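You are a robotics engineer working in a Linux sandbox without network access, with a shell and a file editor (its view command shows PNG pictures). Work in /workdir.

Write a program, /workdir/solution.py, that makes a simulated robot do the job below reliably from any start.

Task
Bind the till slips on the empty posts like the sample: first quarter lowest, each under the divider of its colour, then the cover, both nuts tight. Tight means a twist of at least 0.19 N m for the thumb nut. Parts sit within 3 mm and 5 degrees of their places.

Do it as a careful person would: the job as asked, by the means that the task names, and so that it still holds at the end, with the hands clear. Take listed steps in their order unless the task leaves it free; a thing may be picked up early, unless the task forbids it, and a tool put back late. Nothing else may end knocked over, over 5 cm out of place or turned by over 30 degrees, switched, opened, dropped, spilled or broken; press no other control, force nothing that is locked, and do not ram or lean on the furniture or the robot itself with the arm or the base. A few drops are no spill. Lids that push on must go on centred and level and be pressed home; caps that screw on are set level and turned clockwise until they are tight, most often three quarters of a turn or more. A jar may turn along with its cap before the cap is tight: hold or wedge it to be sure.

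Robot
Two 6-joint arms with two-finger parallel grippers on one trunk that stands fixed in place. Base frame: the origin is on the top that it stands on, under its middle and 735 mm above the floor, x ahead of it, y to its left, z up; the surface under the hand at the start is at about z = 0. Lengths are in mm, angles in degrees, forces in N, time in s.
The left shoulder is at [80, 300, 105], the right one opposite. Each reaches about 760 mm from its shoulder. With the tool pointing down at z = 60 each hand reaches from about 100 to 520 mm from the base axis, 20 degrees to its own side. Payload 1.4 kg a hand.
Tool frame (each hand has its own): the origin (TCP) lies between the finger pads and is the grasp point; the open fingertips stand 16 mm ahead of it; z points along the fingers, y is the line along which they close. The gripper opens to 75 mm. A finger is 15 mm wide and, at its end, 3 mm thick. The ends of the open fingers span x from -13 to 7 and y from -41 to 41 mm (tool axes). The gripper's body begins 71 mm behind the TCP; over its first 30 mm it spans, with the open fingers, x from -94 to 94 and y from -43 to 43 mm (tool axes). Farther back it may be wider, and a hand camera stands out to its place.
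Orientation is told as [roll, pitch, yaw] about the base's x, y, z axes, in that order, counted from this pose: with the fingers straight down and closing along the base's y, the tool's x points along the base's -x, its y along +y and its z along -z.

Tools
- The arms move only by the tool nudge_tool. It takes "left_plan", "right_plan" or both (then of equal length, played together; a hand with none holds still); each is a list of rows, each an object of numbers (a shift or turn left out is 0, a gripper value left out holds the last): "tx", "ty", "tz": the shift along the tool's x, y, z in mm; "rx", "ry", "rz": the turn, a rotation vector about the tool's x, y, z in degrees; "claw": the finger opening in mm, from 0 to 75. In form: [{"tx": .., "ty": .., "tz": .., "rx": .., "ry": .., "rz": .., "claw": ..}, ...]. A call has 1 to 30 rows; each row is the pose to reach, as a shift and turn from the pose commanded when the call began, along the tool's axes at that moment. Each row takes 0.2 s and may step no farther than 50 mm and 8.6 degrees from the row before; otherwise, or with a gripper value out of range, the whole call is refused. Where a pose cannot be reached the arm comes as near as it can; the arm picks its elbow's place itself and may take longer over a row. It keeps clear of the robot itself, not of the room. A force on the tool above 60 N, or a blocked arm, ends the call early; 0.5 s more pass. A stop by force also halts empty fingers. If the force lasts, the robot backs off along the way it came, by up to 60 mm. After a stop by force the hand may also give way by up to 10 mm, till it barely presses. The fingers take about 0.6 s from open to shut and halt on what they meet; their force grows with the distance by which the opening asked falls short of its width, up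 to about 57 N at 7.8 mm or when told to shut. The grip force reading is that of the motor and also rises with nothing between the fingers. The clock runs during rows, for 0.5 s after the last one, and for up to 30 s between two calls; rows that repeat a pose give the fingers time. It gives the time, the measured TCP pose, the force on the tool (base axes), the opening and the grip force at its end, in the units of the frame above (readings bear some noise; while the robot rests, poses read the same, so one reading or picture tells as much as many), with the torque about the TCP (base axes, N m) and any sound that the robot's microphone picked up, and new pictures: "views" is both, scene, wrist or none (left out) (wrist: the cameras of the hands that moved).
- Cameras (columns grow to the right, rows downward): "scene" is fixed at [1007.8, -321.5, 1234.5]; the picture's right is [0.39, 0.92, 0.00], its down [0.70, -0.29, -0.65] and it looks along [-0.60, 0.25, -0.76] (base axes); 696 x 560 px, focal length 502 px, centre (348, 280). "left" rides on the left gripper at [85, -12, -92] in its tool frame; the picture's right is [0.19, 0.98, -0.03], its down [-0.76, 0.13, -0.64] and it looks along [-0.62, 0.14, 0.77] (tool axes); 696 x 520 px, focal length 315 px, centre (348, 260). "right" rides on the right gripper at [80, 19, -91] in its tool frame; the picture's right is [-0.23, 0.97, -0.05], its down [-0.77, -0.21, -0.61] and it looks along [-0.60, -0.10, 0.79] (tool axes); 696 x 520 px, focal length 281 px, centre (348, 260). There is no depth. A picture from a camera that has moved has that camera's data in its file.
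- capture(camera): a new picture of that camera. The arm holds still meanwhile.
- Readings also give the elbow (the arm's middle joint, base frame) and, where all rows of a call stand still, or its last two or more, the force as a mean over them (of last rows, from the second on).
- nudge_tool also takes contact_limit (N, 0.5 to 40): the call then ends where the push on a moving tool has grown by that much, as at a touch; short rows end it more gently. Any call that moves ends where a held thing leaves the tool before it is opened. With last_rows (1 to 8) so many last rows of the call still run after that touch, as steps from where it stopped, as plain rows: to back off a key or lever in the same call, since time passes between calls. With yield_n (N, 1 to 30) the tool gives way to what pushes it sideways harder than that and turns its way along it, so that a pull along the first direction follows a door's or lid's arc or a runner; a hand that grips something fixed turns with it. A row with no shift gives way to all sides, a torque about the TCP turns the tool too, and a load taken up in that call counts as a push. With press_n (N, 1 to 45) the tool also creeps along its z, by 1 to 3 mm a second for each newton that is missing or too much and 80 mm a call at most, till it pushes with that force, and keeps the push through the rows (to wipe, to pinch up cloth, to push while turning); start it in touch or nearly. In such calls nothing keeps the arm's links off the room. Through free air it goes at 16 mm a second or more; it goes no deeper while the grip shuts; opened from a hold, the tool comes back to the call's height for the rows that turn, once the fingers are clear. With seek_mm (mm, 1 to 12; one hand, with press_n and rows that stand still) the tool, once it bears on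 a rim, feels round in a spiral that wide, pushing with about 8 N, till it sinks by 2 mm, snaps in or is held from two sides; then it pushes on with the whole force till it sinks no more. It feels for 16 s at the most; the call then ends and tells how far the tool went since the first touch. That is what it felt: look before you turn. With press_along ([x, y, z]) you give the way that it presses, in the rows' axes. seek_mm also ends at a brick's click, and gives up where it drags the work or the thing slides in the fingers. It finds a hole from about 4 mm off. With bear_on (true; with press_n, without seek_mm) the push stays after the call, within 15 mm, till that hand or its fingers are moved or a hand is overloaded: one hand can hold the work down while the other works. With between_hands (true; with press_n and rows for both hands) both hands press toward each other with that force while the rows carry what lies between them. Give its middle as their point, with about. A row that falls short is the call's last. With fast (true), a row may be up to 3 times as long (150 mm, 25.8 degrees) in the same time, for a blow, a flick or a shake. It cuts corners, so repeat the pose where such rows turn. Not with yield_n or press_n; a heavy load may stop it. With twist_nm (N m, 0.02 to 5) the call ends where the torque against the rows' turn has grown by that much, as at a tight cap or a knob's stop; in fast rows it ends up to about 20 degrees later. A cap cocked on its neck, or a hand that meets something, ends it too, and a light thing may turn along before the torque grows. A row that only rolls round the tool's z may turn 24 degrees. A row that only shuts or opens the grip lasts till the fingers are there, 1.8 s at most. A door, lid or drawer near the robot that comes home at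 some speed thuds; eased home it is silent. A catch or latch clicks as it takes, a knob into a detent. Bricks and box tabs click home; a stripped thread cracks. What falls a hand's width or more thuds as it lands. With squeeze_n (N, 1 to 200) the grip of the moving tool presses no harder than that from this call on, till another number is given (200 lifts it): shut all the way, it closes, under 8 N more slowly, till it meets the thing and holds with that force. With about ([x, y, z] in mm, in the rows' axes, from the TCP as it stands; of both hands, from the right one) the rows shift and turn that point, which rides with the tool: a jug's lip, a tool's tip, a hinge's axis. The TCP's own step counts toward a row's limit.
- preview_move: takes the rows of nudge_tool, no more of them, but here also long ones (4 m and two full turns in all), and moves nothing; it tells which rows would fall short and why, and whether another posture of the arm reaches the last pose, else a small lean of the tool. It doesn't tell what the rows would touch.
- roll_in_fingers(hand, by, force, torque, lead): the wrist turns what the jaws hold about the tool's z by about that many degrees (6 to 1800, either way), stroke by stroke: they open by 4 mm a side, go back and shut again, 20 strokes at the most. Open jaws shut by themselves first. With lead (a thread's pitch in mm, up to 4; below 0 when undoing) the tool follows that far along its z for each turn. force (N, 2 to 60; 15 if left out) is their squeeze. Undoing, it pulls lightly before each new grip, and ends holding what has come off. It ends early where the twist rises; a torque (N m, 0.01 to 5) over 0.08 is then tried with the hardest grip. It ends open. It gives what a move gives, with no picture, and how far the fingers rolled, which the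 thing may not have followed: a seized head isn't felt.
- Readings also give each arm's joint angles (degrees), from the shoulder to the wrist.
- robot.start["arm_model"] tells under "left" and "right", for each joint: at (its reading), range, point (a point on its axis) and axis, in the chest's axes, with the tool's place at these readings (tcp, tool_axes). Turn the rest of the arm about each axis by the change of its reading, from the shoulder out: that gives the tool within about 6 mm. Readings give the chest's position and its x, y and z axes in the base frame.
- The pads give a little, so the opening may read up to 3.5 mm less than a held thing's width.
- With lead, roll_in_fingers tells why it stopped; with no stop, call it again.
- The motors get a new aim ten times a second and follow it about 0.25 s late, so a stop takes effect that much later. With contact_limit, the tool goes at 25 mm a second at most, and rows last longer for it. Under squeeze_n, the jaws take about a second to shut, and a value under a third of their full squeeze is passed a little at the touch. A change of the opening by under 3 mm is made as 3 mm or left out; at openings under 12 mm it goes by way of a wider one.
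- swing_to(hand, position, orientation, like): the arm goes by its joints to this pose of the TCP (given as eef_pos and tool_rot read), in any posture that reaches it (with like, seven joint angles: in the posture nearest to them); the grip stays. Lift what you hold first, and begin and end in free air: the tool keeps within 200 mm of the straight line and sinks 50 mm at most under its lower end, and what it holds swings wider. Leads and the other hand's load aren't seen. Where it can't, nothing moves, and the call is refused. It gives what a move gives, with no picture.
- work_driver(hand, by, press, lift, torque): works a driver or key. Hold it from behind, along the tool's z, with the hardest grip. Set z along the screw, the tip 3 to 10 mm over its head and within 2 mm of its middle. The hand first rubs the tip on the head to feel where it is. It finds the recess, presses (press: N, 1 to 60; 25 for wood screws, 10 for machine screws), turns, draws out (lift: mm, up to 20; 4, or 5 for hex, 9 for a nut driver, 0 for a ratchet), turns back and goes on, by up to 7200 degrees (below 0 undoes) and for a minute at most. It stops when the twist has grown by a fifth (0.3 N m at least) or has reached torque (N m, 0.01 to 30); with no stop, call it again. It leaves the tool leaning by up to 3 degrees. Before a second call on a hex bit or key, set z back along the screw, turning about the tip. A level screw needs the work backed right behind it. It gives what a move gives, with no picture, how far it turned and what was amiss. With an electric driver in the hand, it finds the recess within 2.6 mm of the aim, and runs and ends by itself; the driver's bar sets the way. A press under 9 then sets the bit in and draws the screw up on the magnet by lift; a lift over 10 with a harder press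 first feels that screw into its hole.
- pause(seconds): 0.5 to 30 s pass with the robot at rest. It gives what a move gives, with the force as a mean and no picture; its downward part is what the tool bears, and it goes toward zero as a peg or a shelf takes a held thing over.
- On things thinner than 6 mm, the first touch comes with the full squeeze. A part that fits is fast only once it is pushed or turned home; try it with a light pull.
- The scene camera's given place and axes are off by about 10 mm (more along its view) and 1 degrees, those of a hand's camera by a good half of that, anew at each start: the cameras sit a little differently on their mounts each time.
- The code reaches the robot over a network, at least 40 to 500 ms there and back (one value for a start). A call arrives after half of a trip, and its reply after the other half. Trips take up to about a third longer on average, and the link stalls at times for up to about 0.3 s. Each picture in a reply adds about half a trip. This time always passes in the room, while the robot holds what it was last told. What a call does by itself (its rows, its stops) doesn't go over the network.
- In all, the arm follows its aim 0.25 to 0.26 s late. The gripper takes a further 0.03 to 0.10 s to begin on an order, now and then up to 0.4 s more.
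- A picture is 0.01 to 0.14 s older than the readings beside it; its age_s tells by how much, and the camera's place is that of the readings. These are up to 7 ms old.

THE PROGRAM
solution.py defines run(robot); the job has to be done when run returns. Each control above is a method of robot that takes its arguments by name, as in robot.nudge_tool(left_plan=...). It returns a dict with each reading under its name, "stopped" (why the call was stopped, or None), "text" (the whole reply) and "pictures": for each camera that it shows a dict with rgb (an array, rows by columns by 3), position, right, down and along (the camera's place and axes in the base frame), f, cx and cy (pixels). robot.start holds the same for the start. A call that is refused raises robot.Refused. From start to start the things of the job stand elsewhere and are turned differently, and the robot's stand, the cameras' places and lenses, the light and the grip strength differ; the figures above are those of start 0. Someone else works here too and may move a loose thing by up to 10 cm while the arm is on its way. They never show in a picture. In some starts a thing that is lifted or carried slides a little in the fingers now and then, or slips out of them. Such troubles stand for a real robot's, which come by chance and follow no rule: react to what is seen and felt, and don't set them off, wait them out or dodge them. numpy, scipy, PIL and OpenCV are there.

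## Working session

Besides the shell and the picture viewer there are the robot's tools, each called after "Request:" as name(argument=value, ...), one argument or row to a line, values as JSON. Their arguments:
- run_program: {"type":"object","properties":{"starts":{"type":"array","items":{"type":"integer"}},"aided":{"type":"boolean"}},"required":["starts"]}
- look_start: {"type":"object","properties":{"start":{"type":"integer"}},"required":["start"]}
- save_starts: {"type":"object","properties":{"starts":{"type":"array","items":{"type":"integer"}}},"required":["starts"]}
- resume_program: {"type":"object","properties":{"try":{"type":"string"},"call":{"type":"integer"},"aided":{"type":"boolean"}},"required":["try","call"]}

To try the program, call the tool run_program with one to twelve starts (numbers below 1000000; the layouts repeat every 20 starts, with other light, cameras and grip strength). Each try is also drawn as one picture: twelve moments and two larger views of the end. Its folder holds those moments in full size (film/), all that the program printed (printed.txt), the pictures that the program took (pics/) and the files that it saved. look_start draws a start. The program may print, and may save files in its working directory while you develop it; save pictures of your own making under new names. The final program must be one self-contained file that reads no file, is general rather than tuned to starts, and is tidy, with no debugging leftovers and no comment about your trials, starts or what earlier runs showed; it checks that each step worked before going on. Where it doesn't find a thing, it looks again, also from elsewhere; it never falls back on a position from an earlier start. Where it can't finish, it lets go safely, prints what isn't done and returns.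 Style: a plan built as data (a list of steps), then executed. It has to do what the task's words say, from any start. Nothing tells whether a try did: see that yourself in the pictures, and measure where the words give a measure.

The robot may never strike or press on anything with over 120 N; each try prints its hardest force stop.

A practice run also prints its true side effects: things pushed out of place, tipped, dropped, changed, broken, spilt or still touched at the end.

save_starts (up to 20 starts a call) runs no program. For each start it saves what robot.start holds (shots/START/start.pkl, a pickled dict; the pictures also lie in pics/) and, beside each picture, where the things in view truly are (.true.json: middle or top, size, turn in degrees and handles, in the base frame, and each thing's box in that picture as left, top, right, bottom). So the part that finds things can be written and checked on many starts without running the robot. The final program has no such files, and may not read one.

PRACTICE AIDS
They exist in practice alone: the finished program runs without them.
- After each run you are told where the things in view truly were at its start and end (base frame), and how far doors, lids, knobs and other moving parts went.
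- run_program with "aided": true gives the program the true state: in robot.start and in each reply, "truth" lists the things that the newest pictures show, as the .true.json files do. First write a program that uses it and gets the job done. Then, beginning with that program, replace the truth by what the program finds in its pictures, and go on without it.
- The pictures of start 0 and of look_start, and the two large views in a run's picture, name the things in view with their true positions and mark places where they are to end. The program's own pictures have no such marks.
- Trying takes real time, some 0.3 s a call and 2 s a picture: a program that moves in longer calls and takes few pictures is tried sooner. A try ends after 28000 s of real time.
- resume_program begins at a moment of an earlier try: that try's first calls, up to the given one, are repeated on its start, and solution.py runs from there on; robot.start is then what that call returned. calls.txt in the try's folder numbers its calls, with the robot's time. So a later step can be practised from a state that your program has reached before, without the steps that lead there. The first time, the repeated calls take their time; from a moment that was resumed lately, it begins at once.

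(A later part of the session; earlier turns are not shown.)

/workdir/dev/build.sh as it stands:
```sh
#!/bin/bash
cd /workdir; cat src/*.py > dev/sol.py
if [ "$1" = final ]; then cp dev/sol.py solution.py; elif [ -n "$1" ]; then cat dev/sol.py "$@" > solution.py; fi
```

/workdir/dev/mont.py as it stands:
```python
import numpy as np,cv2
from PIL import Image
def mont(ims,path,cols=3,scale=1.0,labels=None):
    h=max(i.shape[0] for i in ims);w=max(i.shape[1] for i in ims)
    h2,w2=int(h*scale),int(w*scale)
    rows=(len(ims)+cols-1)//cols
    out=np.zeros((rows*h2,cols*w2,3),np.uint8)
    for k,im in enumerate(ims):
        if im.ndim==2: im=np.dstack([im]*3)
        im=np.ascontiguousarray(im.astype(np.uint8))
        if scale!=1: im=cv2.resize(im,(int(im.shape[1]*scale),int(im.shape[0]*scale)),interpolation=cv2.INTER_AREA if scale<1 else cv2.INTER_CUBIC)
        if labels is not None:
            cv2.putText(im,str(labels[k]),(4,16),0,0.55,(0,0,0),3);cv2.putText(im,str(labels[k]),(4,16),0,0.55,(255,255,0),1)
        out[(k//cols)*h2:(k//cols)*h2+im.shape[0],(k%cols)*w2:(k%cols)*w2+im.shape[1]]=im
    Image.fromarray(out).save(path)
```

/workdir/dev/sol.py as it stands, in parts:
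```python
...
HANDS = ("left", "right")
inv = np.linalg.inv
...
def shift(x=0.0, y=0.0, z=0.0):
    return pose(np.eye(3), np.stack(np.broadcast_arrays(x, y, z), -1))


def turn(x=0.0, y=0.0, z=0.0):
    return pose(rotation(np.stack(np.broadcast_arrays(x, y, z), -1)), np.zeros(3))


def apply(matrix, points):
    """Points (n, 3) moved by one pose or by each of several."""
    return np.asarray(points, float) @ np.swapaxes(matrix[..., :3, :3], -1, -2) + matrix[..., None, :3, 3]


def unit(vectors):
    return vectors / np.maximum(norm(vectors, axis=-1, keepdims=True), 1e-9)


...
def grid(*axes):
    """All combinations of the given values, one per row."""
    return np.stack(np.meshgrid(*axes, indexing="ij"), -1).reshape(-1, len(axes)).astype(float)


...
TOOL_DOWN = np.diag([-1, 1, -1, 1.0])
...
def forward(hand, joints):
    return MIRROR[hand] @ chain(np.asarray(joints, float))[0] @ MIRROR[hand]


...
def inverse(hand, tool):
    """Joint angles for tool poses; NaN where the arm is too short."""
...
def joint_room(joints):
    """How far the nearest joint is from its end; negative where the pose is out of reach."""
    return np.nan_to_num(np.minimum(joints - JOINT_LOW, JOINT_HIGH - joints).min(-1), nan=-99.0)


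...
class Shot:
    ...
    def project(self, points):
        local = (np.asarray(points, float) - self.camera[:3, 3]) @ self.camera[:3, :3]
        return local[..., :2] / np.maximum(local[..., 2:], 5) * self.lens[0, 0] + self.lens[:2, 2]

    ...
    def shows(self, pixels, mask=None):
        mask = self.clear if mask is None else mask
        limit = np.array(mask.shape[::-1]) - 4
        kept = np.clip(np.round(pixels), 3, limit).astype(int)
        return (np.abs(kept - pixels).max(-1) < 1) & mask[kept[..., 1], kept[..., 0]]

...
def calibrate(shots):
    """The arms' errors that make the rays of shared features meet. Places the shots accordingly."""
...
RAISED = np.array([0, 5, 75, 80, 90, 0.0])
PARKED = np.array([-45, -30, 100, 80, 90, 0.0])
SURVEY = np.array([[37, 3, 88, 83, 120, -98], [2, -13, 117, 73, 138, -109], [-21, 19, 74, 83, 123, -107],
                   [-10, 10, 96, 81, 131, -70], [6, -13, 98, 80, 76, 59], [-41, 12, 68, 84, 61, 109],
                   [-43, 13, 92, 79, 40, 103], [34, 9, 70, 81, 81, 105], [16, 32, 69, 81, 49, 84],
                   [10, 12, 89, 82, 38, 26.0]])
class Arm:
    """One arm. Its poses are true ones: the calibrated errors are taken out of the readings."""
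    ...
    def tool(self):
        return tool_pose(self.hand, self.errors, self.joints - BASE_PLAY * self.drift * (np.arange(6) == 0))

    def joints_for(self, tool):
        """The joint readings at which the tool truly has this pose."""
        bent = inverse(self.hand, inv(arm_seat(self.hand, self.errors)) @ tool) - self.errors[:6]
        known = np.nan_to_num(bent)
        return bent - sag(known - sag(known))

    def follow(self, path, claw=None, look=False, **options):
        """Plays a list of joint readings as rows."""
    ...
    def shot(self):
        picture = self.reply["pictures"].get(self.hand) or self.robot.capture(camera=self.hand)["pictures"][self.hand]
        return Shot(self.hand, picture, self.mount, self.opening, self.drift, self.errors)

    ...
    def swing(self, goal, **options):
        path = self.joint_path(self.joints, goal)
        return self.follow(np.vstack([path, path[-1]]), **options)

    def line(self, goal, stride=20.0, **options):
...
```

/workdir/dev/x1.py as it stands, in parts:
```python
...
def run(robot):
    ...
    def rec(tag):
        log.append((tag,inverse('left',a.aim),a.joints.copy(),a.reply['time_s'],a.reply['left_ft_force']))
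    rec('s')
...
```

View /workdir/v/a.png

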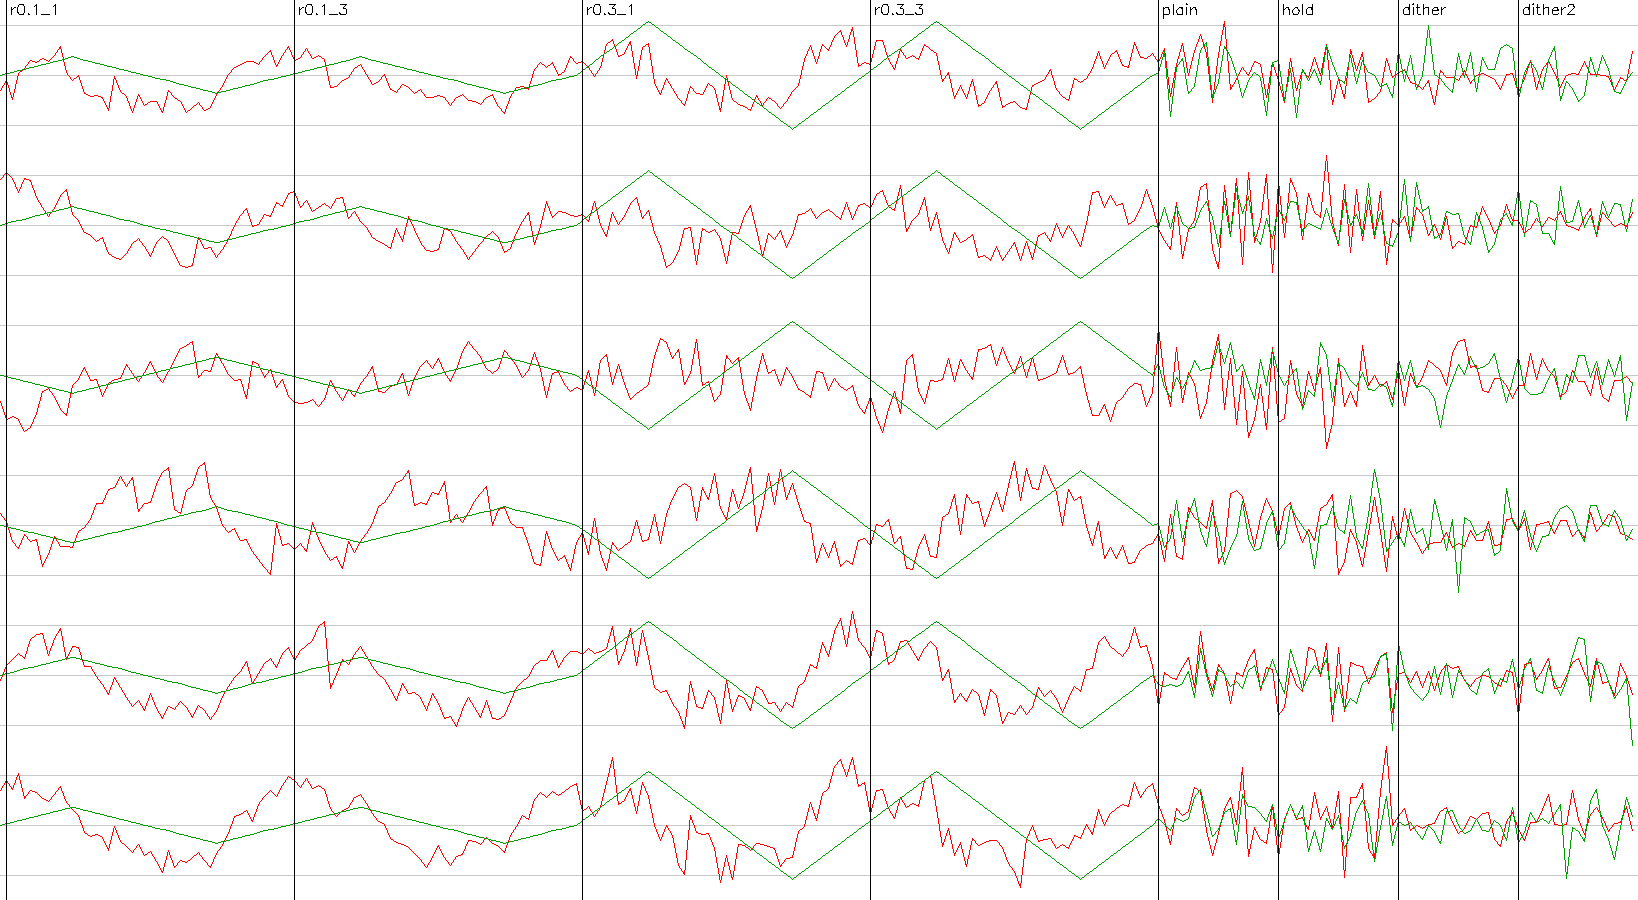

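```bash
cd /workdir && cat > dev/x2.py <<'E'
import pickle
np.set_printoptions(precision=1,suppress=True,linewidth=200)
def run(robot):
    arms={h:Arm(robot,h) for h in HANDS};shots=[]
    truth={t['name']:t for t in robot.start['truth']}
    for a in arms.values(): a.swing(RAISED);a.swing(PARKED)
    for a in arms.values():
        for q in SURVEY: a.swing(q,look=True);shots.append(a.shot())
        a.swing(PARKED)
    for h,e in calibrate(shots).items(): arms[h].errors=e
    def say(a,tag): r=a.reply;print(tag,a.tool[:3,3],'aim-read',a.aim[:3,3]-forward(a.hand,a.joints)[:3,3],r[a.hand+'_ft_force'],a.opening,r[a.hand+'_grip_force'],r['stopped'],r.get('sound'))
    for h,name,flip,sq in (('left','yellow slip bundle',0,200),('left','yellow divider',180,200),('right','blue divider',180,10),('right','green divider',0,25),('right','file cover',0,200)):
        a=arms[h];t=truth[name];print(t)
        G=shift(*t['centre'][:2],0)@turn(z=t['turn']+flip if 'turn' in t else t['yaw']+flip)@TOOL_DOWN
        a.swing(a.joints_for(shift(z=110)@G));a.line(shift(z=45)@G,look=True);say(a,'above')
        a.line(shift(z=2)@G,stride=3,contact_limit=10,look=True);say(a,'touch');print(a.reply['text'][:300])
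        a.line(shift(z=1.5 if 'green' not in name else 0)@a.tool);say(a,'up')
        a.follow(a.joints[None].repeat(2,0),claw=0,squeeze_n=sq,look=True);say(a,'grip');T=a.tool
        a.line(shift(z=60)@T,look=True);say(a,'lift');print([x for x in a.reply['truth'] if x['name']==name])
        robot.capture(camera='scene')
        a.line(shift(z=1)@T);a.follow(a.joints[None].repeat(2,0),claw=75);say(a,'open')
        a.line(shift(z=90)@T);a.swing(PARKED)
E
python3 -c "
import json;print(json.load(open('/workdir/shots/0/pics/000_scene.true.json')))" | cut -c1-500; dev/build.sh dev/x2.py
```

```text
{'time_s': 0.0, 'things': [{'name': 'file back', 'centre': [389.0, 240.0, 37.0], 'size': [154.0, 63.0, 66.0], 'yaw': 66.0, 'tilt': 0, 'foot_top_z': [3.0, 70.0], 'box': [415, 337, 471, 365]}, {'name': 'yellow slip bundle', 'centre': [533.0, 350.0, 8.0], 'size': [147.0, 57.0, 9.0], 'yaw': -16.0, 'tilt': 0, 'foot_top_z': [3.0, 12.0], 'box': [485, 358, 523, 408]}, {'name': 'yellow divider', 'centre': [211.0, -45.0, 11.0], 'size': [159.0, 57.0, 3.0], 'yaw': 21.0, 'tilt': 7, 'foot_top_z': [0.0, 22.0],
```

Request:
run_program(
  starts=[116],
  aided=true,
)

```text
start 116: the program crashed; ended at 158 s after 70 calls; force stops 0; side effects: none; picture: runs/010_start116/film.png
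truly, at the start (base frame, mm): file back middle [310.0, 198.0, 36.0], turned 128.0 degrees; yellow slip bundle middle [378.0, 466.0, 5.0], turned -1.0 degrees; yellow divider middle [260.0, 50.0, 10.0], turned -175.0 degrees; green slip bundle middle [371.0, 606.0, 4.0], turned -71.0 degrees; green divider middle [441.0, -192.0, 2.0], turned 90.0 degrees; blue slip bundle middle [436.0, 74.0, 5.0], turned -179.0 degrees; blue divider middle [270.0, -47.0, 10.0], turned -174.0 degrees; pink slip bundle middle [391.0, 370.0, 5.0], turned 6.0 degrees; pink divider middle [194.0, -128.0, 8.0], turned 8.0 degrees; file cover middle [438.0, -21.0, 10.0], turned 7.0 degrees; thumb nut middle [447.0, 315.0, 7.0], turned 102.0 degrees; thumb nut middle [282.0, 326.0, 7.0], turned 54.0 degrees; black desk pad middle [328.0, 204.0, -2.0], turned 97.0 degrees; finished slip file middle [248.0, 446.0, 38.0], turned 94.0 degrees; wooden rest middle [443.0, -67.0, 4.0], turned 97.0 degrees; sample sign middle [175.0, 443.0, 50.0], turned 97.0 degrees
truly, at the end (base frame, mm): file back middle [310.0, 198.0, 36.0], turned 128.0 degrees; yellow slip bundle middle [378.0, 466.0, 5.0], turned -1.0 degrees; yellow divider middle [260.0, 56.0, 10.0], turned -173.0 degrees; green slip bundle middle [371.0, 606.0, 4.0], turned -71.0 degrees; green divider middle [440.0, -192.0, 2.0], turned 90.0 degrees; blue slip bundle middle [436.0, 74.0, 5.0], turned -179.0 degrees; blue divider middle [270.0, -47.0, 10.0], turned -174.0 degrees; pink slip bundle middle [391.0, 370.0, 5.0], turned 6.0 degrees; pink divider middle [194.0, -128.0, 8.0], turned 8.0 degrees; file cover middle [438.0, -21.0, 10.0], turned 7.0 degrees; thumb nut middle [447.0, 315.0, 7.0], turned 102.0 degrees;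 thumb nut middle [282.0, 326.0, 7.0], turned 54.0 degrees; sample sign middle [175.0, 443.0, 50.0], turned 97.0 degrees; finished slip file middle [248.0, 446.0, 38.0], turned 94.0 degrees; black desk pad middle [328.0, 204.0, -2.0], turned 97.0 degrees; wooden rest middle [276.0, -45.0, 4.0], turned 97.0 degrees
-0.3, -0.1, 0.4]
left_ft_torque: [0.0, 0.02, -0.04]
left_grip_width: 74.6
left_grip_force: 0.1
left_joint angles: [-45.0, -30.2, 0.0, 100.6, 79.3, 90.0, 0.0]
left_elbow: [-20.1, 220.0, 333.1]
right_ee
up [ 442.3 -190.6   18.5] aim-read [-0.7  0.3 -0.6] [-0.4, -0.6, 0.3] 75.0 0.0 None None
grip [ 442.2 -192.4   18.6] aim-read [ 0.   1.8 -0. ] [-7.7, -2.6, -1.7] 59.5 0.0 None None
lift [ 442.2 -192.2   76.6] aim-read [-0.1  0.5  2.1] [-7.3, -1.6, -3.3] 19.6 0.1 None None
[{'name': 'green divider', 'centre': [440.0, -192.0, 2.0], 'size': [171.0, 62.0, 3.0], 'yaw': 90.0, 'tilt': 3, 'foot_top_z': [-3.0, 8.0]}]
open [ 442.9 -192.7   21.8] aim-read [0.6 0.2 0.3] [-6.6, -3.8, -0.9] 75.0 0.0 None None
{'name': 'file cover', 'centre': [438.0, -21.0, 10.0], 'size': [161.0, 62.0, 3.0], 'yaw': 7.0, 'tilt': 0, 'foot_top_z': [9.0, 12.0]}
  r = _umath_linalg.det(a, signature=signature)
Traceback (most recent call last):
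  File "solution.py", line 402, in run
    a.swing(a.joints_for(shift(z=110)@G));a.line(shift(z=45)@G,look=True);say(a,'above')
    ~~~~~~~^^^^^^^^^^^^^^^^^^^^^^^^^^^^^^
  File "solution.py", line 376, in swing
    path = self.joint_path(self.joints, goal)
  File "solution.py", line 371, in joint_path
    steps = six_of(inv(tools[:-1]) @ tools[1:])
  File "solution.py", line 43, in six_of
    vector = Rotation.from_matrix(matrix[..., :3, :3].reshape(-1, 3, 3)).as_rotvec(degrees=True)
             ~~~~~~~~~~~~~~~~~~~~^^^^^^^^^^^^^^^^^^^^^^^^^^^^^^^^^^^^^^^
  File "scipy/spatial/transform/_rotation.pyx", line 1159, in scipy.spatial.transform._rotation.Rotation.from_matrix
numpy.linalg.LinAlgError: SVD did not converge
```

```bash
cd /workdir && grep -v '^left_\|^right_\|^time' runs/010_start116/printed.txt | cut -c1-250 | head -50; ls runs/010_start116/pics | grep png | tail -22 | tr '\n' ' '; python3 - <<'E'
import sys,glob;sys.path.insert(0,'/workdir/dev')
from mont import *
f=sorted(glob.glob('/workdir/runs/010_start116/pics/*.png'))[-20:]
f=[x for x in f if 'scene' not in x]
mont([np.array(Image.open(x).convert('RGB')) for x in f],'/workdir/v/a.png',4,0.62,[x[-14:] for x in f])
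E
```

```text
{'name': 'yellow slip bundle', 'centre': [378.0, 466.0, 5.0], 'size': [157.0, 62.0, 10.0], 'yaw': -1.0, 'tilt': 0, 'foot_top_z': [0.0, 10.0]}
above [378.3 465.9  47.1] aim-read [-0.3  0.1 -2.1] [-0.7, -0.4, 1.4] 75.0 0.1 None None
touch [376.7 465.2  22.9] aim-read [0. 0. 0.] [-1.9, -0.7, 0.9] 75.0 0.0 stopped in row 16 (left hand): the force on the tool changed by as much as was asked; the commanded pose now lies on the row's line, as far along as the tool got None
up [377.7 465.6  22.9] aim-read [-1.  -0.3  1.5] [-1.5, -0.6, -1.2] 75.0 0.0 None None
grip [378.4 466.   21. ] aim-read [-0.9 -0.3  1.9] [-1.8, 0.4, 0.5] 0.0 38.9 None None
lift [379.2 466.3  74.7] aim-read [-1.1  0.2  6.1] [-3.9, -0.6, -1.2] 0.0 38.4 None None
[{'name': 'yellow slip bundle', 'centre': [378.0, 466.0, 5.0], 'size': [157.0, 62.0, 10.0], 'yaw': -1.0, 'tilt': 0, 'foot_top_z': [0.0, 10.0]}]
open [381.2 466.5  20.9] aim-read [-0.7  0.1  1. ] [-2.3, -0.3, -0.3] 74.6 0.2 None None
{'name': 'yellow divider', 'centre': [260.0, 50.0, 10.0], 'size': [171.0, 62.0, 3.0], 'yaw': -175.0, 'tilt': 0, 'foot_top_z': [9.0, 12.0]}
above [261.2  49.5  43.2] aim-read [-0.8  0.8  1.8] [-0.2, -0.7, 1.6] 74.6 0.2 None None
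touch [259.   50.3  14.8] aim-read [0. 0. 0.] [0.3, -0.8, 0.9] 74.6 0.4 stopped in row 14 (left hand): the force on the tool changed by as much as was asked; the commanded pose now lies on the row's line, as far along as the tool got None
up [258.6  50.7  14.8] aim-read [ 0.3 -0.4  1.5] [-4.5, 3.5, -0.1] 74.6 0.1 None None
grip [259.5  50.3  14.6] aim-read [-1.   0.2  0.2] [1.1, -0.6, 1.3] 60.7 53.9 None None
lift [259.9  50.7  69.6] aim-read [-0.4 -0.3  5. ] [-0.4, 1.5, -1.7] 60.7 53.9 None None
[{'name': 'yellow divider', 'centre': [259.0, 57.0, 65.0], 'size': [171.0, 62.0, 3.0], 'yaw': -173.0, 'tilt': 0, 'foot_top_z': [63.0, 67.0]}]
open [260.8  50.1  15.4] aim-read [-0.2 -0.4  0.6] [-0.5, 0.2, 0.0] 74.6 0.1 None None
{'name': 'blue divider', 'centre': [270.0, -47.0, 10.0], 'size': [171.0, 62.0, 3.0], 'yaw': -174.0, 'tilt': 0, 'foot_top_z': [9.0, 12.0]}
above [273.2 -44.4  50.6] aim-read [-2.6 -3.  -5.8] [1.5, -1.1, 1.8] 75.0 0.1 None None
touch [273.4 -44.5  27.6] aim-read [0. 0. 0.] [-0.5, 0.2, 0.8] 75.0 0.1 stopped in row 15 (right hand): the force on the tool changed by as much as was asked; the commanded pose now lies on the row's line, as far along as the tool got None
up [273.2 -44.7  27.5] aim-read [-0.1  0.4  1.6] [-0.9, 0.4, 0.1] 75.0 0.0 None None
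grip [273.2 -45.1  26.6] aim-read [ 0.7 -0.2  1. ] [-3.8, -4.5, -0.3] 63.1 0.0 None None
lift [274.2 -45.4  81.7] aim-read [-1.5  0.6  5. ] [3.4, 2.7, 0.6] 45.1 0.1 None None
[{'name': 'blue divider', 'centre': [270.0, -46.0, 10.0], 'size': [171.0, 62.0, 3.0], 'yaw': -174.0, 'tilt': 0, 'foot_top_z': [9.0, 12.0]}]
open [274.  -44.1  26.5] aim-read [-0.2  0.1  0.5] [-0.2, -1.1, 0.0] 75.0 0.1 None None
{'name': 'green divider', 'centre': [441.0, -192.0, 2.0], 'size': [171.0, 62.0, 3.0], 'yaw': 90.0, 'tilt': 3, 'foot_top_z': [-3.0, 8.0]}
above [ 442.3 -191.5   46.9] aim-read [-1.4  0.1 -2. ] [-2.3, -0.7, 0.4] 75.0 0.0 None None
touch [ 441.8 -190.9   18. ] aim-read [0. 0. 0.] [-6.6, -3.8, -1.6] 75.0 0.1 stopped in row 15 (right hand): the force on the tool changed by as much as was asked; the commanded pose now lies on the row's line, as far along as the tool got None
up [ 442.3 -190.6   18.5] aim-read [-0.7  0.3 -0.6] [-0.4, -0.6, 0.3] 75.0 0.0 None None
grip [ 442.2 -192.4   18.6] aim-read [ 0.   1.8 -0. ] [-7.7, -2.6, -1.7] 59.5 0.0 None None
lift [ 442.2 -192.2   76.6] aim-read [-0.1  0.5  2.1] [-7.3, -1.6, -3.3] 19.6 0.1 None None
[{'name': 'green divider', 'centre': [440.0, -192.0, 2.0], 'size': [171.0, 62.0, 3.0], 'yaw': 90.0, 'tilt': 3, 'foot_top_z': [-3.0, 8.0]}]
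open [ 442.9 -192.7   21.8] aim-read [0.6 0.2 0.3] [-6.6, -3.8, -0.9] 75.0 0.0 None None
{'name': 'file cover', 'centre': [438.0, -21.0, 10.0], 'size': [161.0, 62.0, 3.0], 'yaw': 7.0, 'tilt': 0, 'foot_top_z': [9.0, 12.0]}
numpy/linalg/_linalg.py:2431: RuntimeWarning: invalid value encountered in det
  r = _umath_linalg.det(a, signature=signature)
Traceback (most recent call last):
  File "solution.py", line 402, in run
    a.swing(a.joints_for(shift(z=110)@G));a.line(shift(z=45)@G,look=True);say(a,'above')
    ~~~~~~~^^^^^^^^^^^^^^^^^^^^^^^^^^^^^^
  File "solution.py", line 376, in swing
    path = self.joint_path(self.joints, goal)
  File "solution.py", line 371, in joint_path
    steps = six_of(inv(tools[:-1]) @ tools[1:])
  File "solution.py", line 43, in six_of
    vector = Rotation.from_matrix(matrix[..., :3, :3].reshape(-1, 3, 3)).as_rotvec(degrees=True)
             ~~~~~~~~~~~~~~~~~~~~^^^^^^^^^^^^^^^^^^^^^^^^^^^^^^^^^^^^^^^
034_right.png 035_right.png 040_left.png 041_left.png 044_left.png 045_left.png 046_scene.png 053_left.png 054_left.png 057_left.png 058_left.png 059_scene.png 066_right.png 067_right.png 070_right.png 071_right.png 072_scene.png 079_right.png 080_right.png 083_right.png 084_right.png 085_scene.png 
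```

View /workdir/v/a.png

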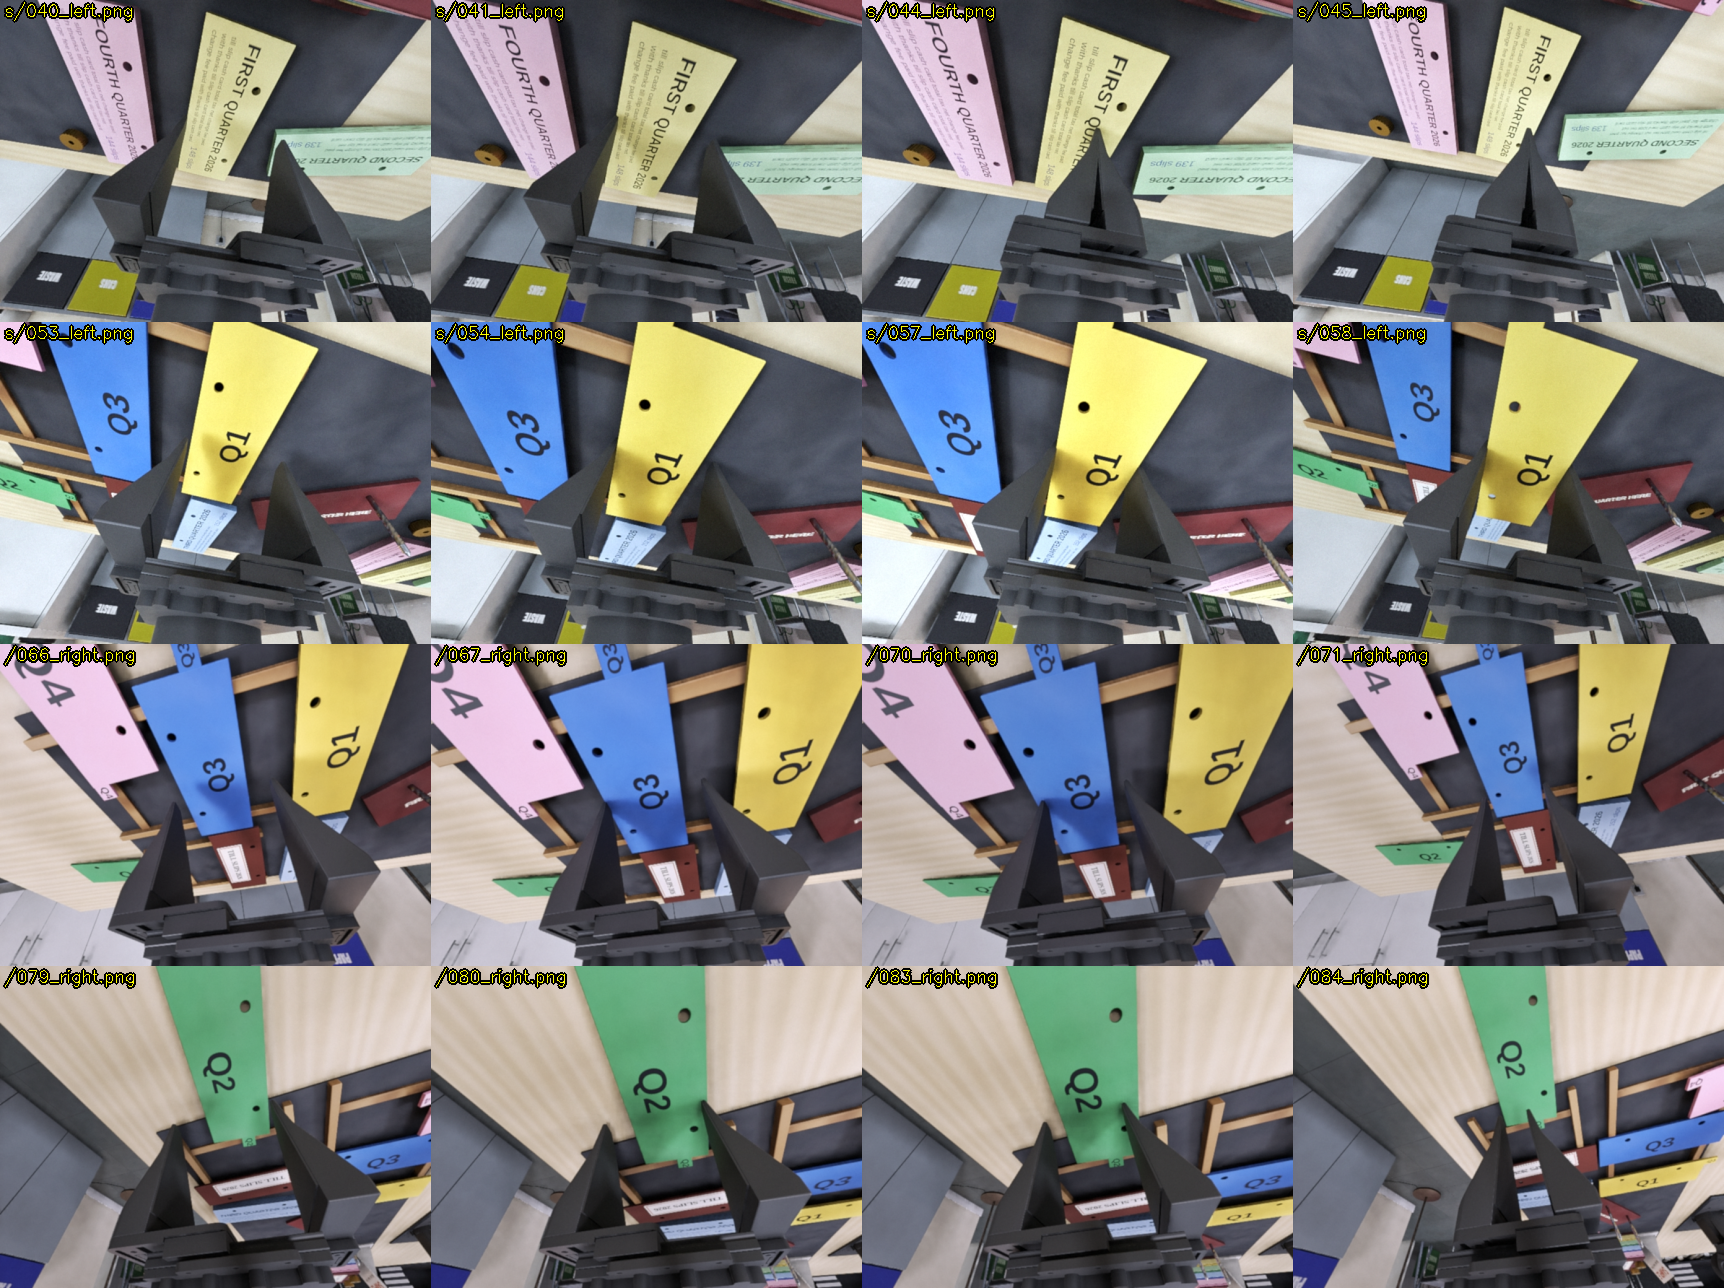

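```bash
cd /workdir
cat > /tmp/b.py <<'E'
import sys,pickle;sys.path.insert(0,'/workdir/dev')
from sol import *
np.set_printoptions(precision=0,suppress=True,linewidth=200)
g=grid(np.arange(-60,61,10),[0,180],np.arange(-50,51,5),[-6,-4,-2,0,2,4,6])
G=shift(g[:,0])@turn(z=g[:,1])@turn(x=g[:,3])@turn(y=g[:,2])@TOOL_DOWN@shift(z=-12)
cost=abs(g[:,0])/30+abs(g[:,2])/15+abs(g[:,3])*1.5
def ok(h,P,up): return np.minimum(joint_room(inverse(h,P@G)),joint_room(inverse(h,shift(z=up)@P@G)))>4
def ok2(h,P,up):
    q=inverse(h,shift(z=up)@P@G);return ok(h,P,up)&(q[:,2]>28)
for n in range(100,120):
    _,e,truth=pickle.load(open(f'/workdir/dev/cal/{n}.pkl','rb'))
    T={t['name']:t for t in truth};b=T['file back'];B=shift(*b['centre'][:2],15)@turn(z=b['yaw'])
    thr={h:ok2(h,B,72)&(g[:,3]==0) for h in HANDS}
    print(n,'file',b['centre'],b['yaw'],{h:(int(thr[h].sum()),g[thr[h]][cost[thr[h]].argmin()] if thr[h].any() else None) for h in HANDS})
    for k,t in T.items():
        if 'bundle' in k or 'divider' in k or 'cover' in k:
            P=shift(*t['centre'])@turn(z=t['yaw']);f={h:ok2(h,P,25) for h in HANDS};a=f['left']|f['right']
            if not a.any(): print('    UNREACH',k,t['centre'],t['yaw'])
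            elif cost[a].min()>2: print('    hard',k,t['centre'],t['yaw'],g[a][cost[a].argmin()])
    for s in(-40,40):
        p=apply(B,[[s,18,0]])[0];y=np.arange(0,360,5)
        print('    post',{h:5*int((joint_room(inverse(h,shift(p[0],p[1],95)@turn(z=y)@TOOL_DOWN))>3).sum()) for h in HANDS},end='')
    print()
E
python3 /tmp/b.py
```

```text
100 file [389.0, 240.0, 37.0] 66.0 {'left': (424, array([0., 0., 0., 0.])), 'right': (25, array([  0.,   0., -45.,   0.]))}
    post {'left': 245, 'right': 0}    post {'left': 240, 'right': 0}
101 file [342.0, 279.0, 27.0] 115.0 {'left': (348, array([0., 0., 0., 0.])), 'right': (0, None)}
    post {'left': 245, 'right': 0}    post {'left': 250, 'right': 0}
102 file [367.0, 216.0, 33.0] 177.0 {'left': (160, array([  0., 180.,   0.,   0.])), 'right': (0, None)}
    post {'left': 240, 'right': 0}    post {'left': 245, 'right': 0}
103 file [335.0, 195.0, 27.0] 90.0 {'left': (392, array([0., 0., 0., 0.])), 'right': (53, array([  0.,   0., -35.,   0.]))}
    hard pink slip bundle [537.0, 522.0, 0.0] -70.0 [-30.   0.  15.   4.]
    post {'left': 245, 'right': 0}    post {'left': 245, 'right': 0}
104 file [370.0, 239.0, 32.0] 158.0 {'left': (161, array([  0., 180.,   0.,   0.])), 'right': (0, None)}
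    hard green divider [566.0, -1.0, 10.0] 90.0 [ 0.  0. 35.  0.]
    post {'left': 245, 'right': 0}    post {'left': 250, 'right': 0}
105 file [428.0, 254.0, 38.0] -100.0 {'left': (437, array([0., 0., 0., 0.])), 'right': (7, array([ 20., 180., -50.,   0.]))}
    post {'left': 240, 'right': 0}    post {'left': 240, 'right': 0}
106 file [327.0, 216.0, 30.0] -16.0 {'left': (169, array([0., 0., 0., 0.])), 'right': (0, None)}
    post {'left': 250, 'right': 0}    post {'left': 245, 'right': 0}
107 file [355.0, 189.0, 33.0] -132.0 {'left': (382, array([0., 0., 0., 0.])), 'right': (57, array([  0., 180., -35.,   0.]))}
    post {'left': 245, 'right': 0}    post {'left': 245, 'right': 0}
108 file [401.0, 175.0, 26.0] -179.0 {'left': (148, array([  0., 180.,   0.,   0.])), 'right': (22, array([  0., 180., -50.,   0.]))}
    hard green slip bundle [576.0, 564.0, -2.0] 82.0 [-40. 180.  20.   0.]
    post {'left': 230, 'right': 0}    post {'left': 245, 'right': 0}
109 file [336.0, 230.0, 37.0] 146.0 {'left': (171, array([  0., 180.,   0.,   0.])), 'right': (0, None)}
    post {'left': 245, 'right': 0}    post {'left': 245, 'right': 0}
110 file [362.0, 147.0, 35.0] -13.0 {'left': (155, array([0., 0., 0., 0.])), 'right': (33, array([  0., 180.,  40.,   0.]))}
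    post {'left': 245, 'right': 0}    post {'left': 240, 'right': 0}
111 file [405.0, -69.0, 32.0] -43.0 {'left': (92, array([-10.,   0., -15.,   0.])), 'right': (328, array([0., 0., 0., 0.]))}
    post {'left': 10, 'right': 125}    post {'left': 0, 'right': 75}
112 file [371.0, 239.0, 35.0] 92.0 {'left': (435, array([0., 0., 0., 0.])), 'right': (17, array([-10.,   0., -45.,   0.]))}
    hard yellow slip bundle [464.0, 618.0, 6.0] -51.0 [  0. 180.   0.  -4.]
    post {'left': 245, 'right': 0}    post {'left': 245, 'right': 0}
113 file [307.0, -94.0, 34.0] 97.0 {'left': (110, array([  0., 180., -10.,   0.])), 'right': (305, array([0., 0., 0., 0.]))}
    post {'left': 0, 'right': 245}    post {'left': 140, 'right': 240}
114 file [408.0, 112.0, 35.0] 150.0 {'left': (138, array([  0., 180.,   0.,   0.])), 'right': (0, None)}
    post {'left': 95, 'right': 0}    post {'left': 245, 'right': 0}
115 file [338.0, -67.0, 29.0] 85.0 {'left': (111, array([  0., 180., -10.,   0.])), 'right': (184, array([0., 0., 0., 0.]))}
    post {'left': 0, 'right': 240}    post {'left': 150, 'right': 240}
116 file [310.0, 198.0, 36.0] 128.0 {'left': (189, array([  0., 180.,   0.,   0.])), 'right': (37, array([  0., 180.,  40.,   0.]))}
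    post {'left': 245, 'right': 0}    post {'left': 250, 'right': 0}
117 file [320.0, 172.0, 29.0] 86.0 {'left': (388, array([0., 0., 0., 0.])), 'right': (71, array([-10.,   0., -25.,   0.]))}
    post {'left': 245, 'right': 0}    post {'left': 245, 'right': 0}
118 file [313.0, -35.0, 39.0] 97.0 {'left': (130, array([  0., 180.,  -5.,   0.])), 'right': (217, array([0., 0., 0., 0.]))}
    post {'left': 60, 'right': 240}    post {'left': 240, 'right': 240}
119 file [319.0, 272.0, 27.0] -103.0 {'left': (460, array([0., 0., 0., 0.])), 'right': (26, array([  0., 180., -45.,   0.]))}
    post {'left': 245, 'right': 0}    post {'left': 245, 'right': 0}
```

```bash
cd /workdir && cat > /tmp/c.py <<'E'
import sys,pickle;sys.path.insert(0,'/workdir/dev')
from sol import *
np.set_printoptions(precision=2,suppress=True,linewidth=200)
out=[]
for n in range(100,120):
    shots,e,truth=pickle.load(open(f'/workdir/dev/cal/{n}.pkl','rb'))
    T={t['name']:t for t in truth}
    def inside(t,p,m):
        l=apply(inv(shift(*t['centre'])@turn(z=t['yaw'])),p);return (abs(l[:,:2])<np.array(t['size'][:2])/2+m).all(1)
    S={}
    for k,t in T.items():
        P=shift(*t['centre'])@turn(z=t['yaw'])
        if 'bundle' in k or 'divider' in k: p=apply(P,grid(np.arange(-55,56,5),np.arange(-14,18,4),[-2]))
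        elif 'back' in k: p=apply(P,grid(np.arange(-55,56,5),np.arange(0,18,4),[-30]))
        elif 'cover' in k: p=apply(P,grid(np.arange(-35,36,5),np.arange(-14,-4,2),[-2]));k='label'
        elif 'pad' in k:
            p=apply(P,grid(np.arange(-330,331,10),np.arange(-130,131,10),[-2]))
            for u in truth:
                if u is not t and 'pad' not in u['name']: p=p[~inside(u,p,15)]
            q=apply(P,grid(np.arange(-500,501,10),np.arange(-130,260,10),[-4]))
            for u in truth: q=q[~inside(u,q,15)]
            S['table']=q
        else: continue
        if 'pad' not in k:
          for u in truth:
            if 'divider' in u['name'] and u['centre'][2]>t['centre'][2]: p=p[~inside(u,p,8)]
        S[k]=p
    for i,s in enumerate(shots):
        d={}
        for k,p in S.items():
            if not len(p): continue
            px=s.project(p);ok=s.shows(px)&(unit(s.camera[:3,3]-p)[:,2]>.55)
            if ok.sum()>(0.5*len(p) if k not in('table','black desk pad') else 40):
                c=np.round(px[ok]).astype(int);d[k]=np.median(s.rgb[c[:,1],c[:,0]],0)
        out.append((n,s.hand,i,d))
pickle.dump(out,open('/tmp/col.pkl','wb'))
for n,h,i,d in out:
    if n in(103,112) and i%2==0: print(n,h,{k.replace(' slip bundle','B').replace(' divider','D')[:8]:tuple(map(int,v)) for k,v in d.items()})
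E
python3 /tmp/c.py; cat > /tmp/d.py <<'E'
import pickle,numpy as np,cv2
out=pickle.load(open('/tmp/col.pkl','rb'))
col={'yellow slip bundle':(200,200,120),'green slip bundle':(130,220,130),'blue slip bundle':(130,180,255),'pink slip bundle':(255,150,200),'yellow divider':(230,200,0),'green divider':(0,140,0),'blue divider':(0,0,255),'pink divider':(255,0,255),'file back':(150,0,0),'label':(150,150,150),'table':(255,120,0),'black desk pad':(0,0,0)}
ch=lambda c:np.log(np.array([c[0],c[2]])/c[1])
ims=[]
for mode in ('raw','black desk pad','table'):
    im=np.full((800,640,3),255,np.uint8)
    for n,h,i,d in out:
        ref=0 if mode=='raw' else np.median([ch(e[mode]) for m,g,_,e in out if m==n and g==h and mode in e],0)
        for k,c in d.items():
            u=ch(c)-ref;cv2.circle(im,(int(300+u[0]*330),int(280-u[1]*400)),1,col[k],-1)
    ims.append(im)
cv2.imwrite('/workdir/v/a.png',np.hstack(ims)[...,::-1])
E
python3 /tmp/d.py
```

```text
103 left {'file bac': (138, 67, 64), 'yellowB': (252, 240, 197), 'yellowD': (255, 248, 136), 'blueB': (228, 236, 254), 'blueD': (103, 156, 242), 'table': (239, 217, 187), 'black de': (91, 88, 92)}
103 left {'greenB': (233, 244, 226), 'table': (238, 216, 187), 'black de': (90, 85, 89)}
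103 left {'file bac': (139, 67, 63), 'yellowB': (255, 254, 223), 'blueB': (234, 242, 254), 'label': (255, 254, 254), 'table': (255, 238, 208), 'black de': (98, 94, 99)}
103 left {'yellowB': (255, 255, 221), 'blueB': (249, 254, 255), 'blueD': (116, 174, 255), 'pinkB': (255, 246, 254), 'label': (255, 254, 254), 'table': (255, 248, 214), 'black de': (102, 98, 102)}
103 left {'yellowD': (255, 255, 151), 'greenD': (135, 224, 148), 'blueB': (250, 255, 255), 'blueD': (112, 170, 255), 'pinkD': (255, 246, 255), 'table': (254, 242, 204), 'black de': (103, 100, 104)}
103 right {'yellowD': (248, 246, 111), 'greenD': (109, 203, 120), 'pinkD': (251, 222, 222), 'table': (222, 220, 169)}
103 right {}
103 right {'greenD': (118, 221, 130), 'pinkD': (245, 201, 206), 'label': (251, 254, 245), 'table': (235, 233, 181)}
103 right {'yellowD': (237, 239, 118), 'greenD': (103, 193, 114), 'pinkD': (235, 209, 209), 'label': (217, 227, 213), 'table': (203, 201, 154)}
103 right {'file bac': (95, 48, 42), 'yellowD': (191, 186, 74), 'greenD': (96, 176, 105), 'blueB': (155, 180, 180), 'blueD': (63, 111, 170), 'label': (194, 201, 186), 'table': (174, 172, 131), 'black de': (63, 67, 64)}
112 left {'file bac': (118, 67, 68), 'yellowD': (239, 233, 138), 'greenB': (211, 235, 205), 'greenD': (114, 184, 122), 'blueD': (105, 152, 205), 'pinkD': (236, 207, 216), 'table': (236, 233, 175), 'black de': (75, 76, 77)}
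112 left {'yellowB': (228, 229, 178), 'table': (214, 208, 148), 'black de': (74, 75, 74)}
112 left {'file bac': (115, 63, 63), 'yellowD': (245, 238, 137), 'greenB': (215, 239, 208), 'greenD': (114, 186, 124), 'blueB': (203, 225, 232), 'blueD': (99, 146, 203), 'pinkB': (230, 213, 215), 'table': (225, 224, 166), 'black de': (75, 76, 77)}
112 left {'file bac': (120, 70, 70), 'yellowD': (240, 235, 145), 'greenB': (213, 236, 206), 'greenD': (118, 185, 125), 'blueB': (204, 225, 233), 'blueD': (107, 152, 202), 'pinkB': (234, 217, 218), 'pinkD': (231, 204, 212), 'table': (238, 238, 187), 'black de': (76, 77, 77)}
112 left {'yellowD': (251, 243, 142), 'greenB': (221, 246, 214), 'greenD': (115, 189, 124), 'pinkD': (240, 209, 218), 'label': (255, 255, 255), 'table': (240, 238, 178)}
112 right {'greenB': (214, 222, 199), 'pinkD': (246, 176, 202), 'label': (255, 247, 249), 'table': (250, 224, 167)}
112 right {}
112 right {'yellowD': (233, 197, 93), 'label': (208, 189, 185), 'table': (243, 218, 164)}
112 right {'yellowD': (254, 229, 120), 'label': (255, 254, 254), 'table': (252, 229, 164)}
112 right {'yellowD': (185, 145, 57), 'greenB': (170, 182, 152), 'greenD': (89, 150, 94), 'blueD': (69, 104, 181), 'pinkD': (190, 118, 143), 'table': (223, 197, 142), 'black de': (64, 58, 63)}
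```

View /workdir/v/a.png

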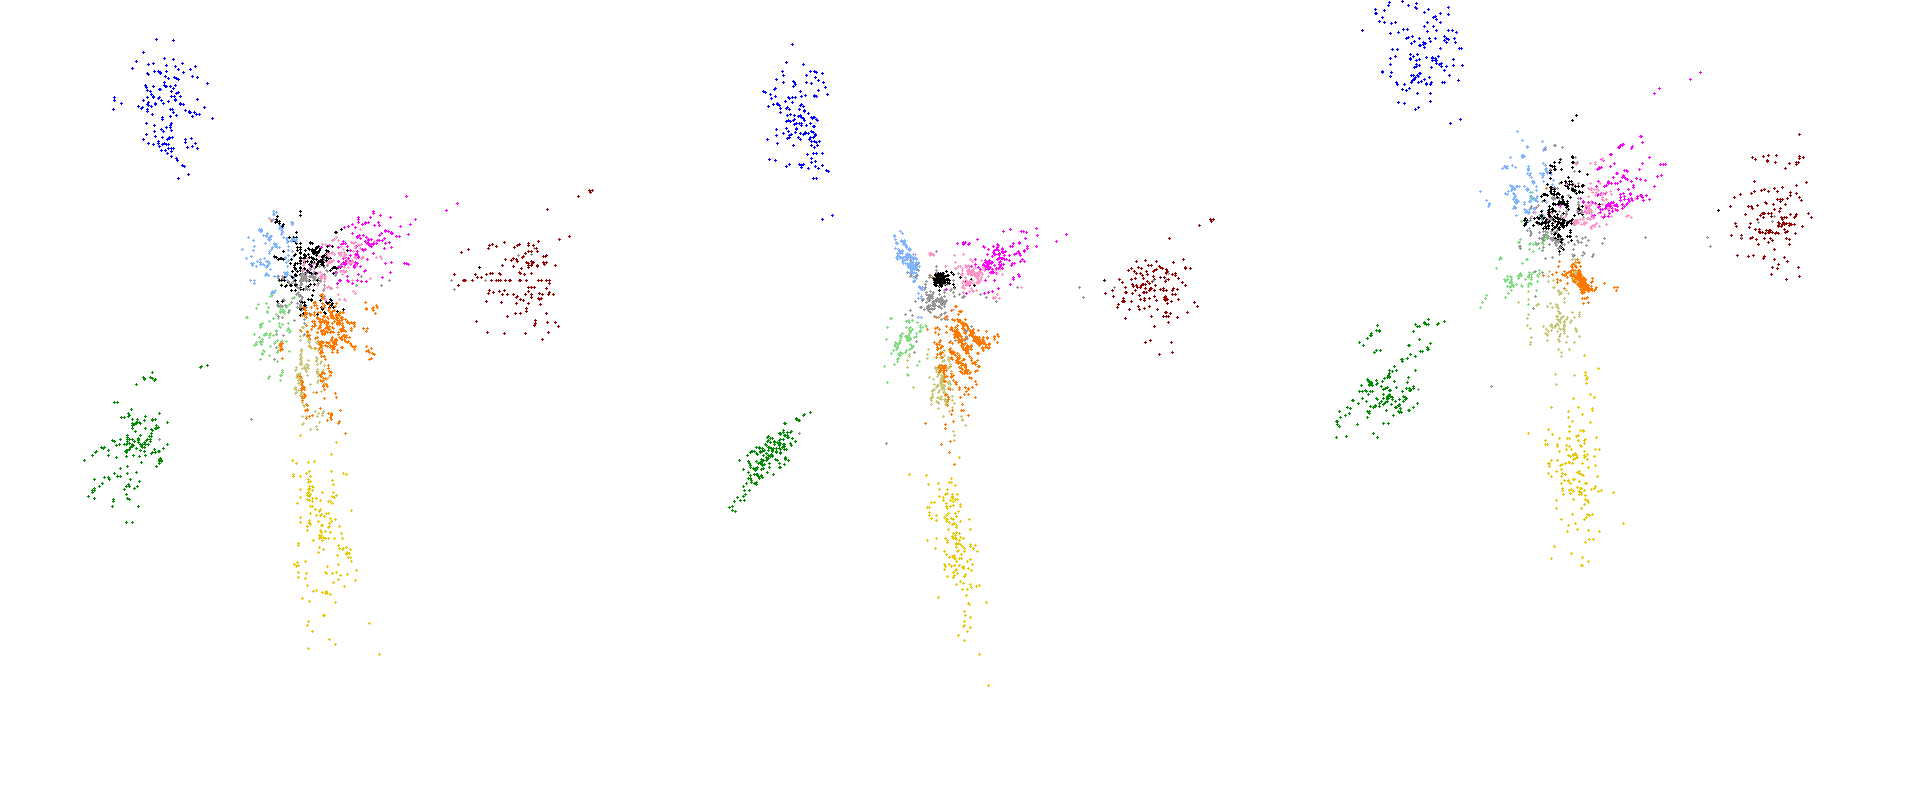

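```bash
cd /workdir && python3 - <<'E'
import sys,glob;sys.path.insert(0,'/workdir/dev')
from mont import *
L=lambda n:np.array(Image.open(f'/workdir/runs/010_start116/pics/{n}.png').convert('RGB'))
mont([L('044_left')[20:240,130:420],L('044_left')[100:320,406:696],L('058_left')[110:330,220:510],L('058_left')[220:440,406:696],L('070_right')[60:280,110:400],L('083_right')[40:260,230:520]],'/workdir/v/a.png',2,2.6)
E
```

```text
(no output)
```

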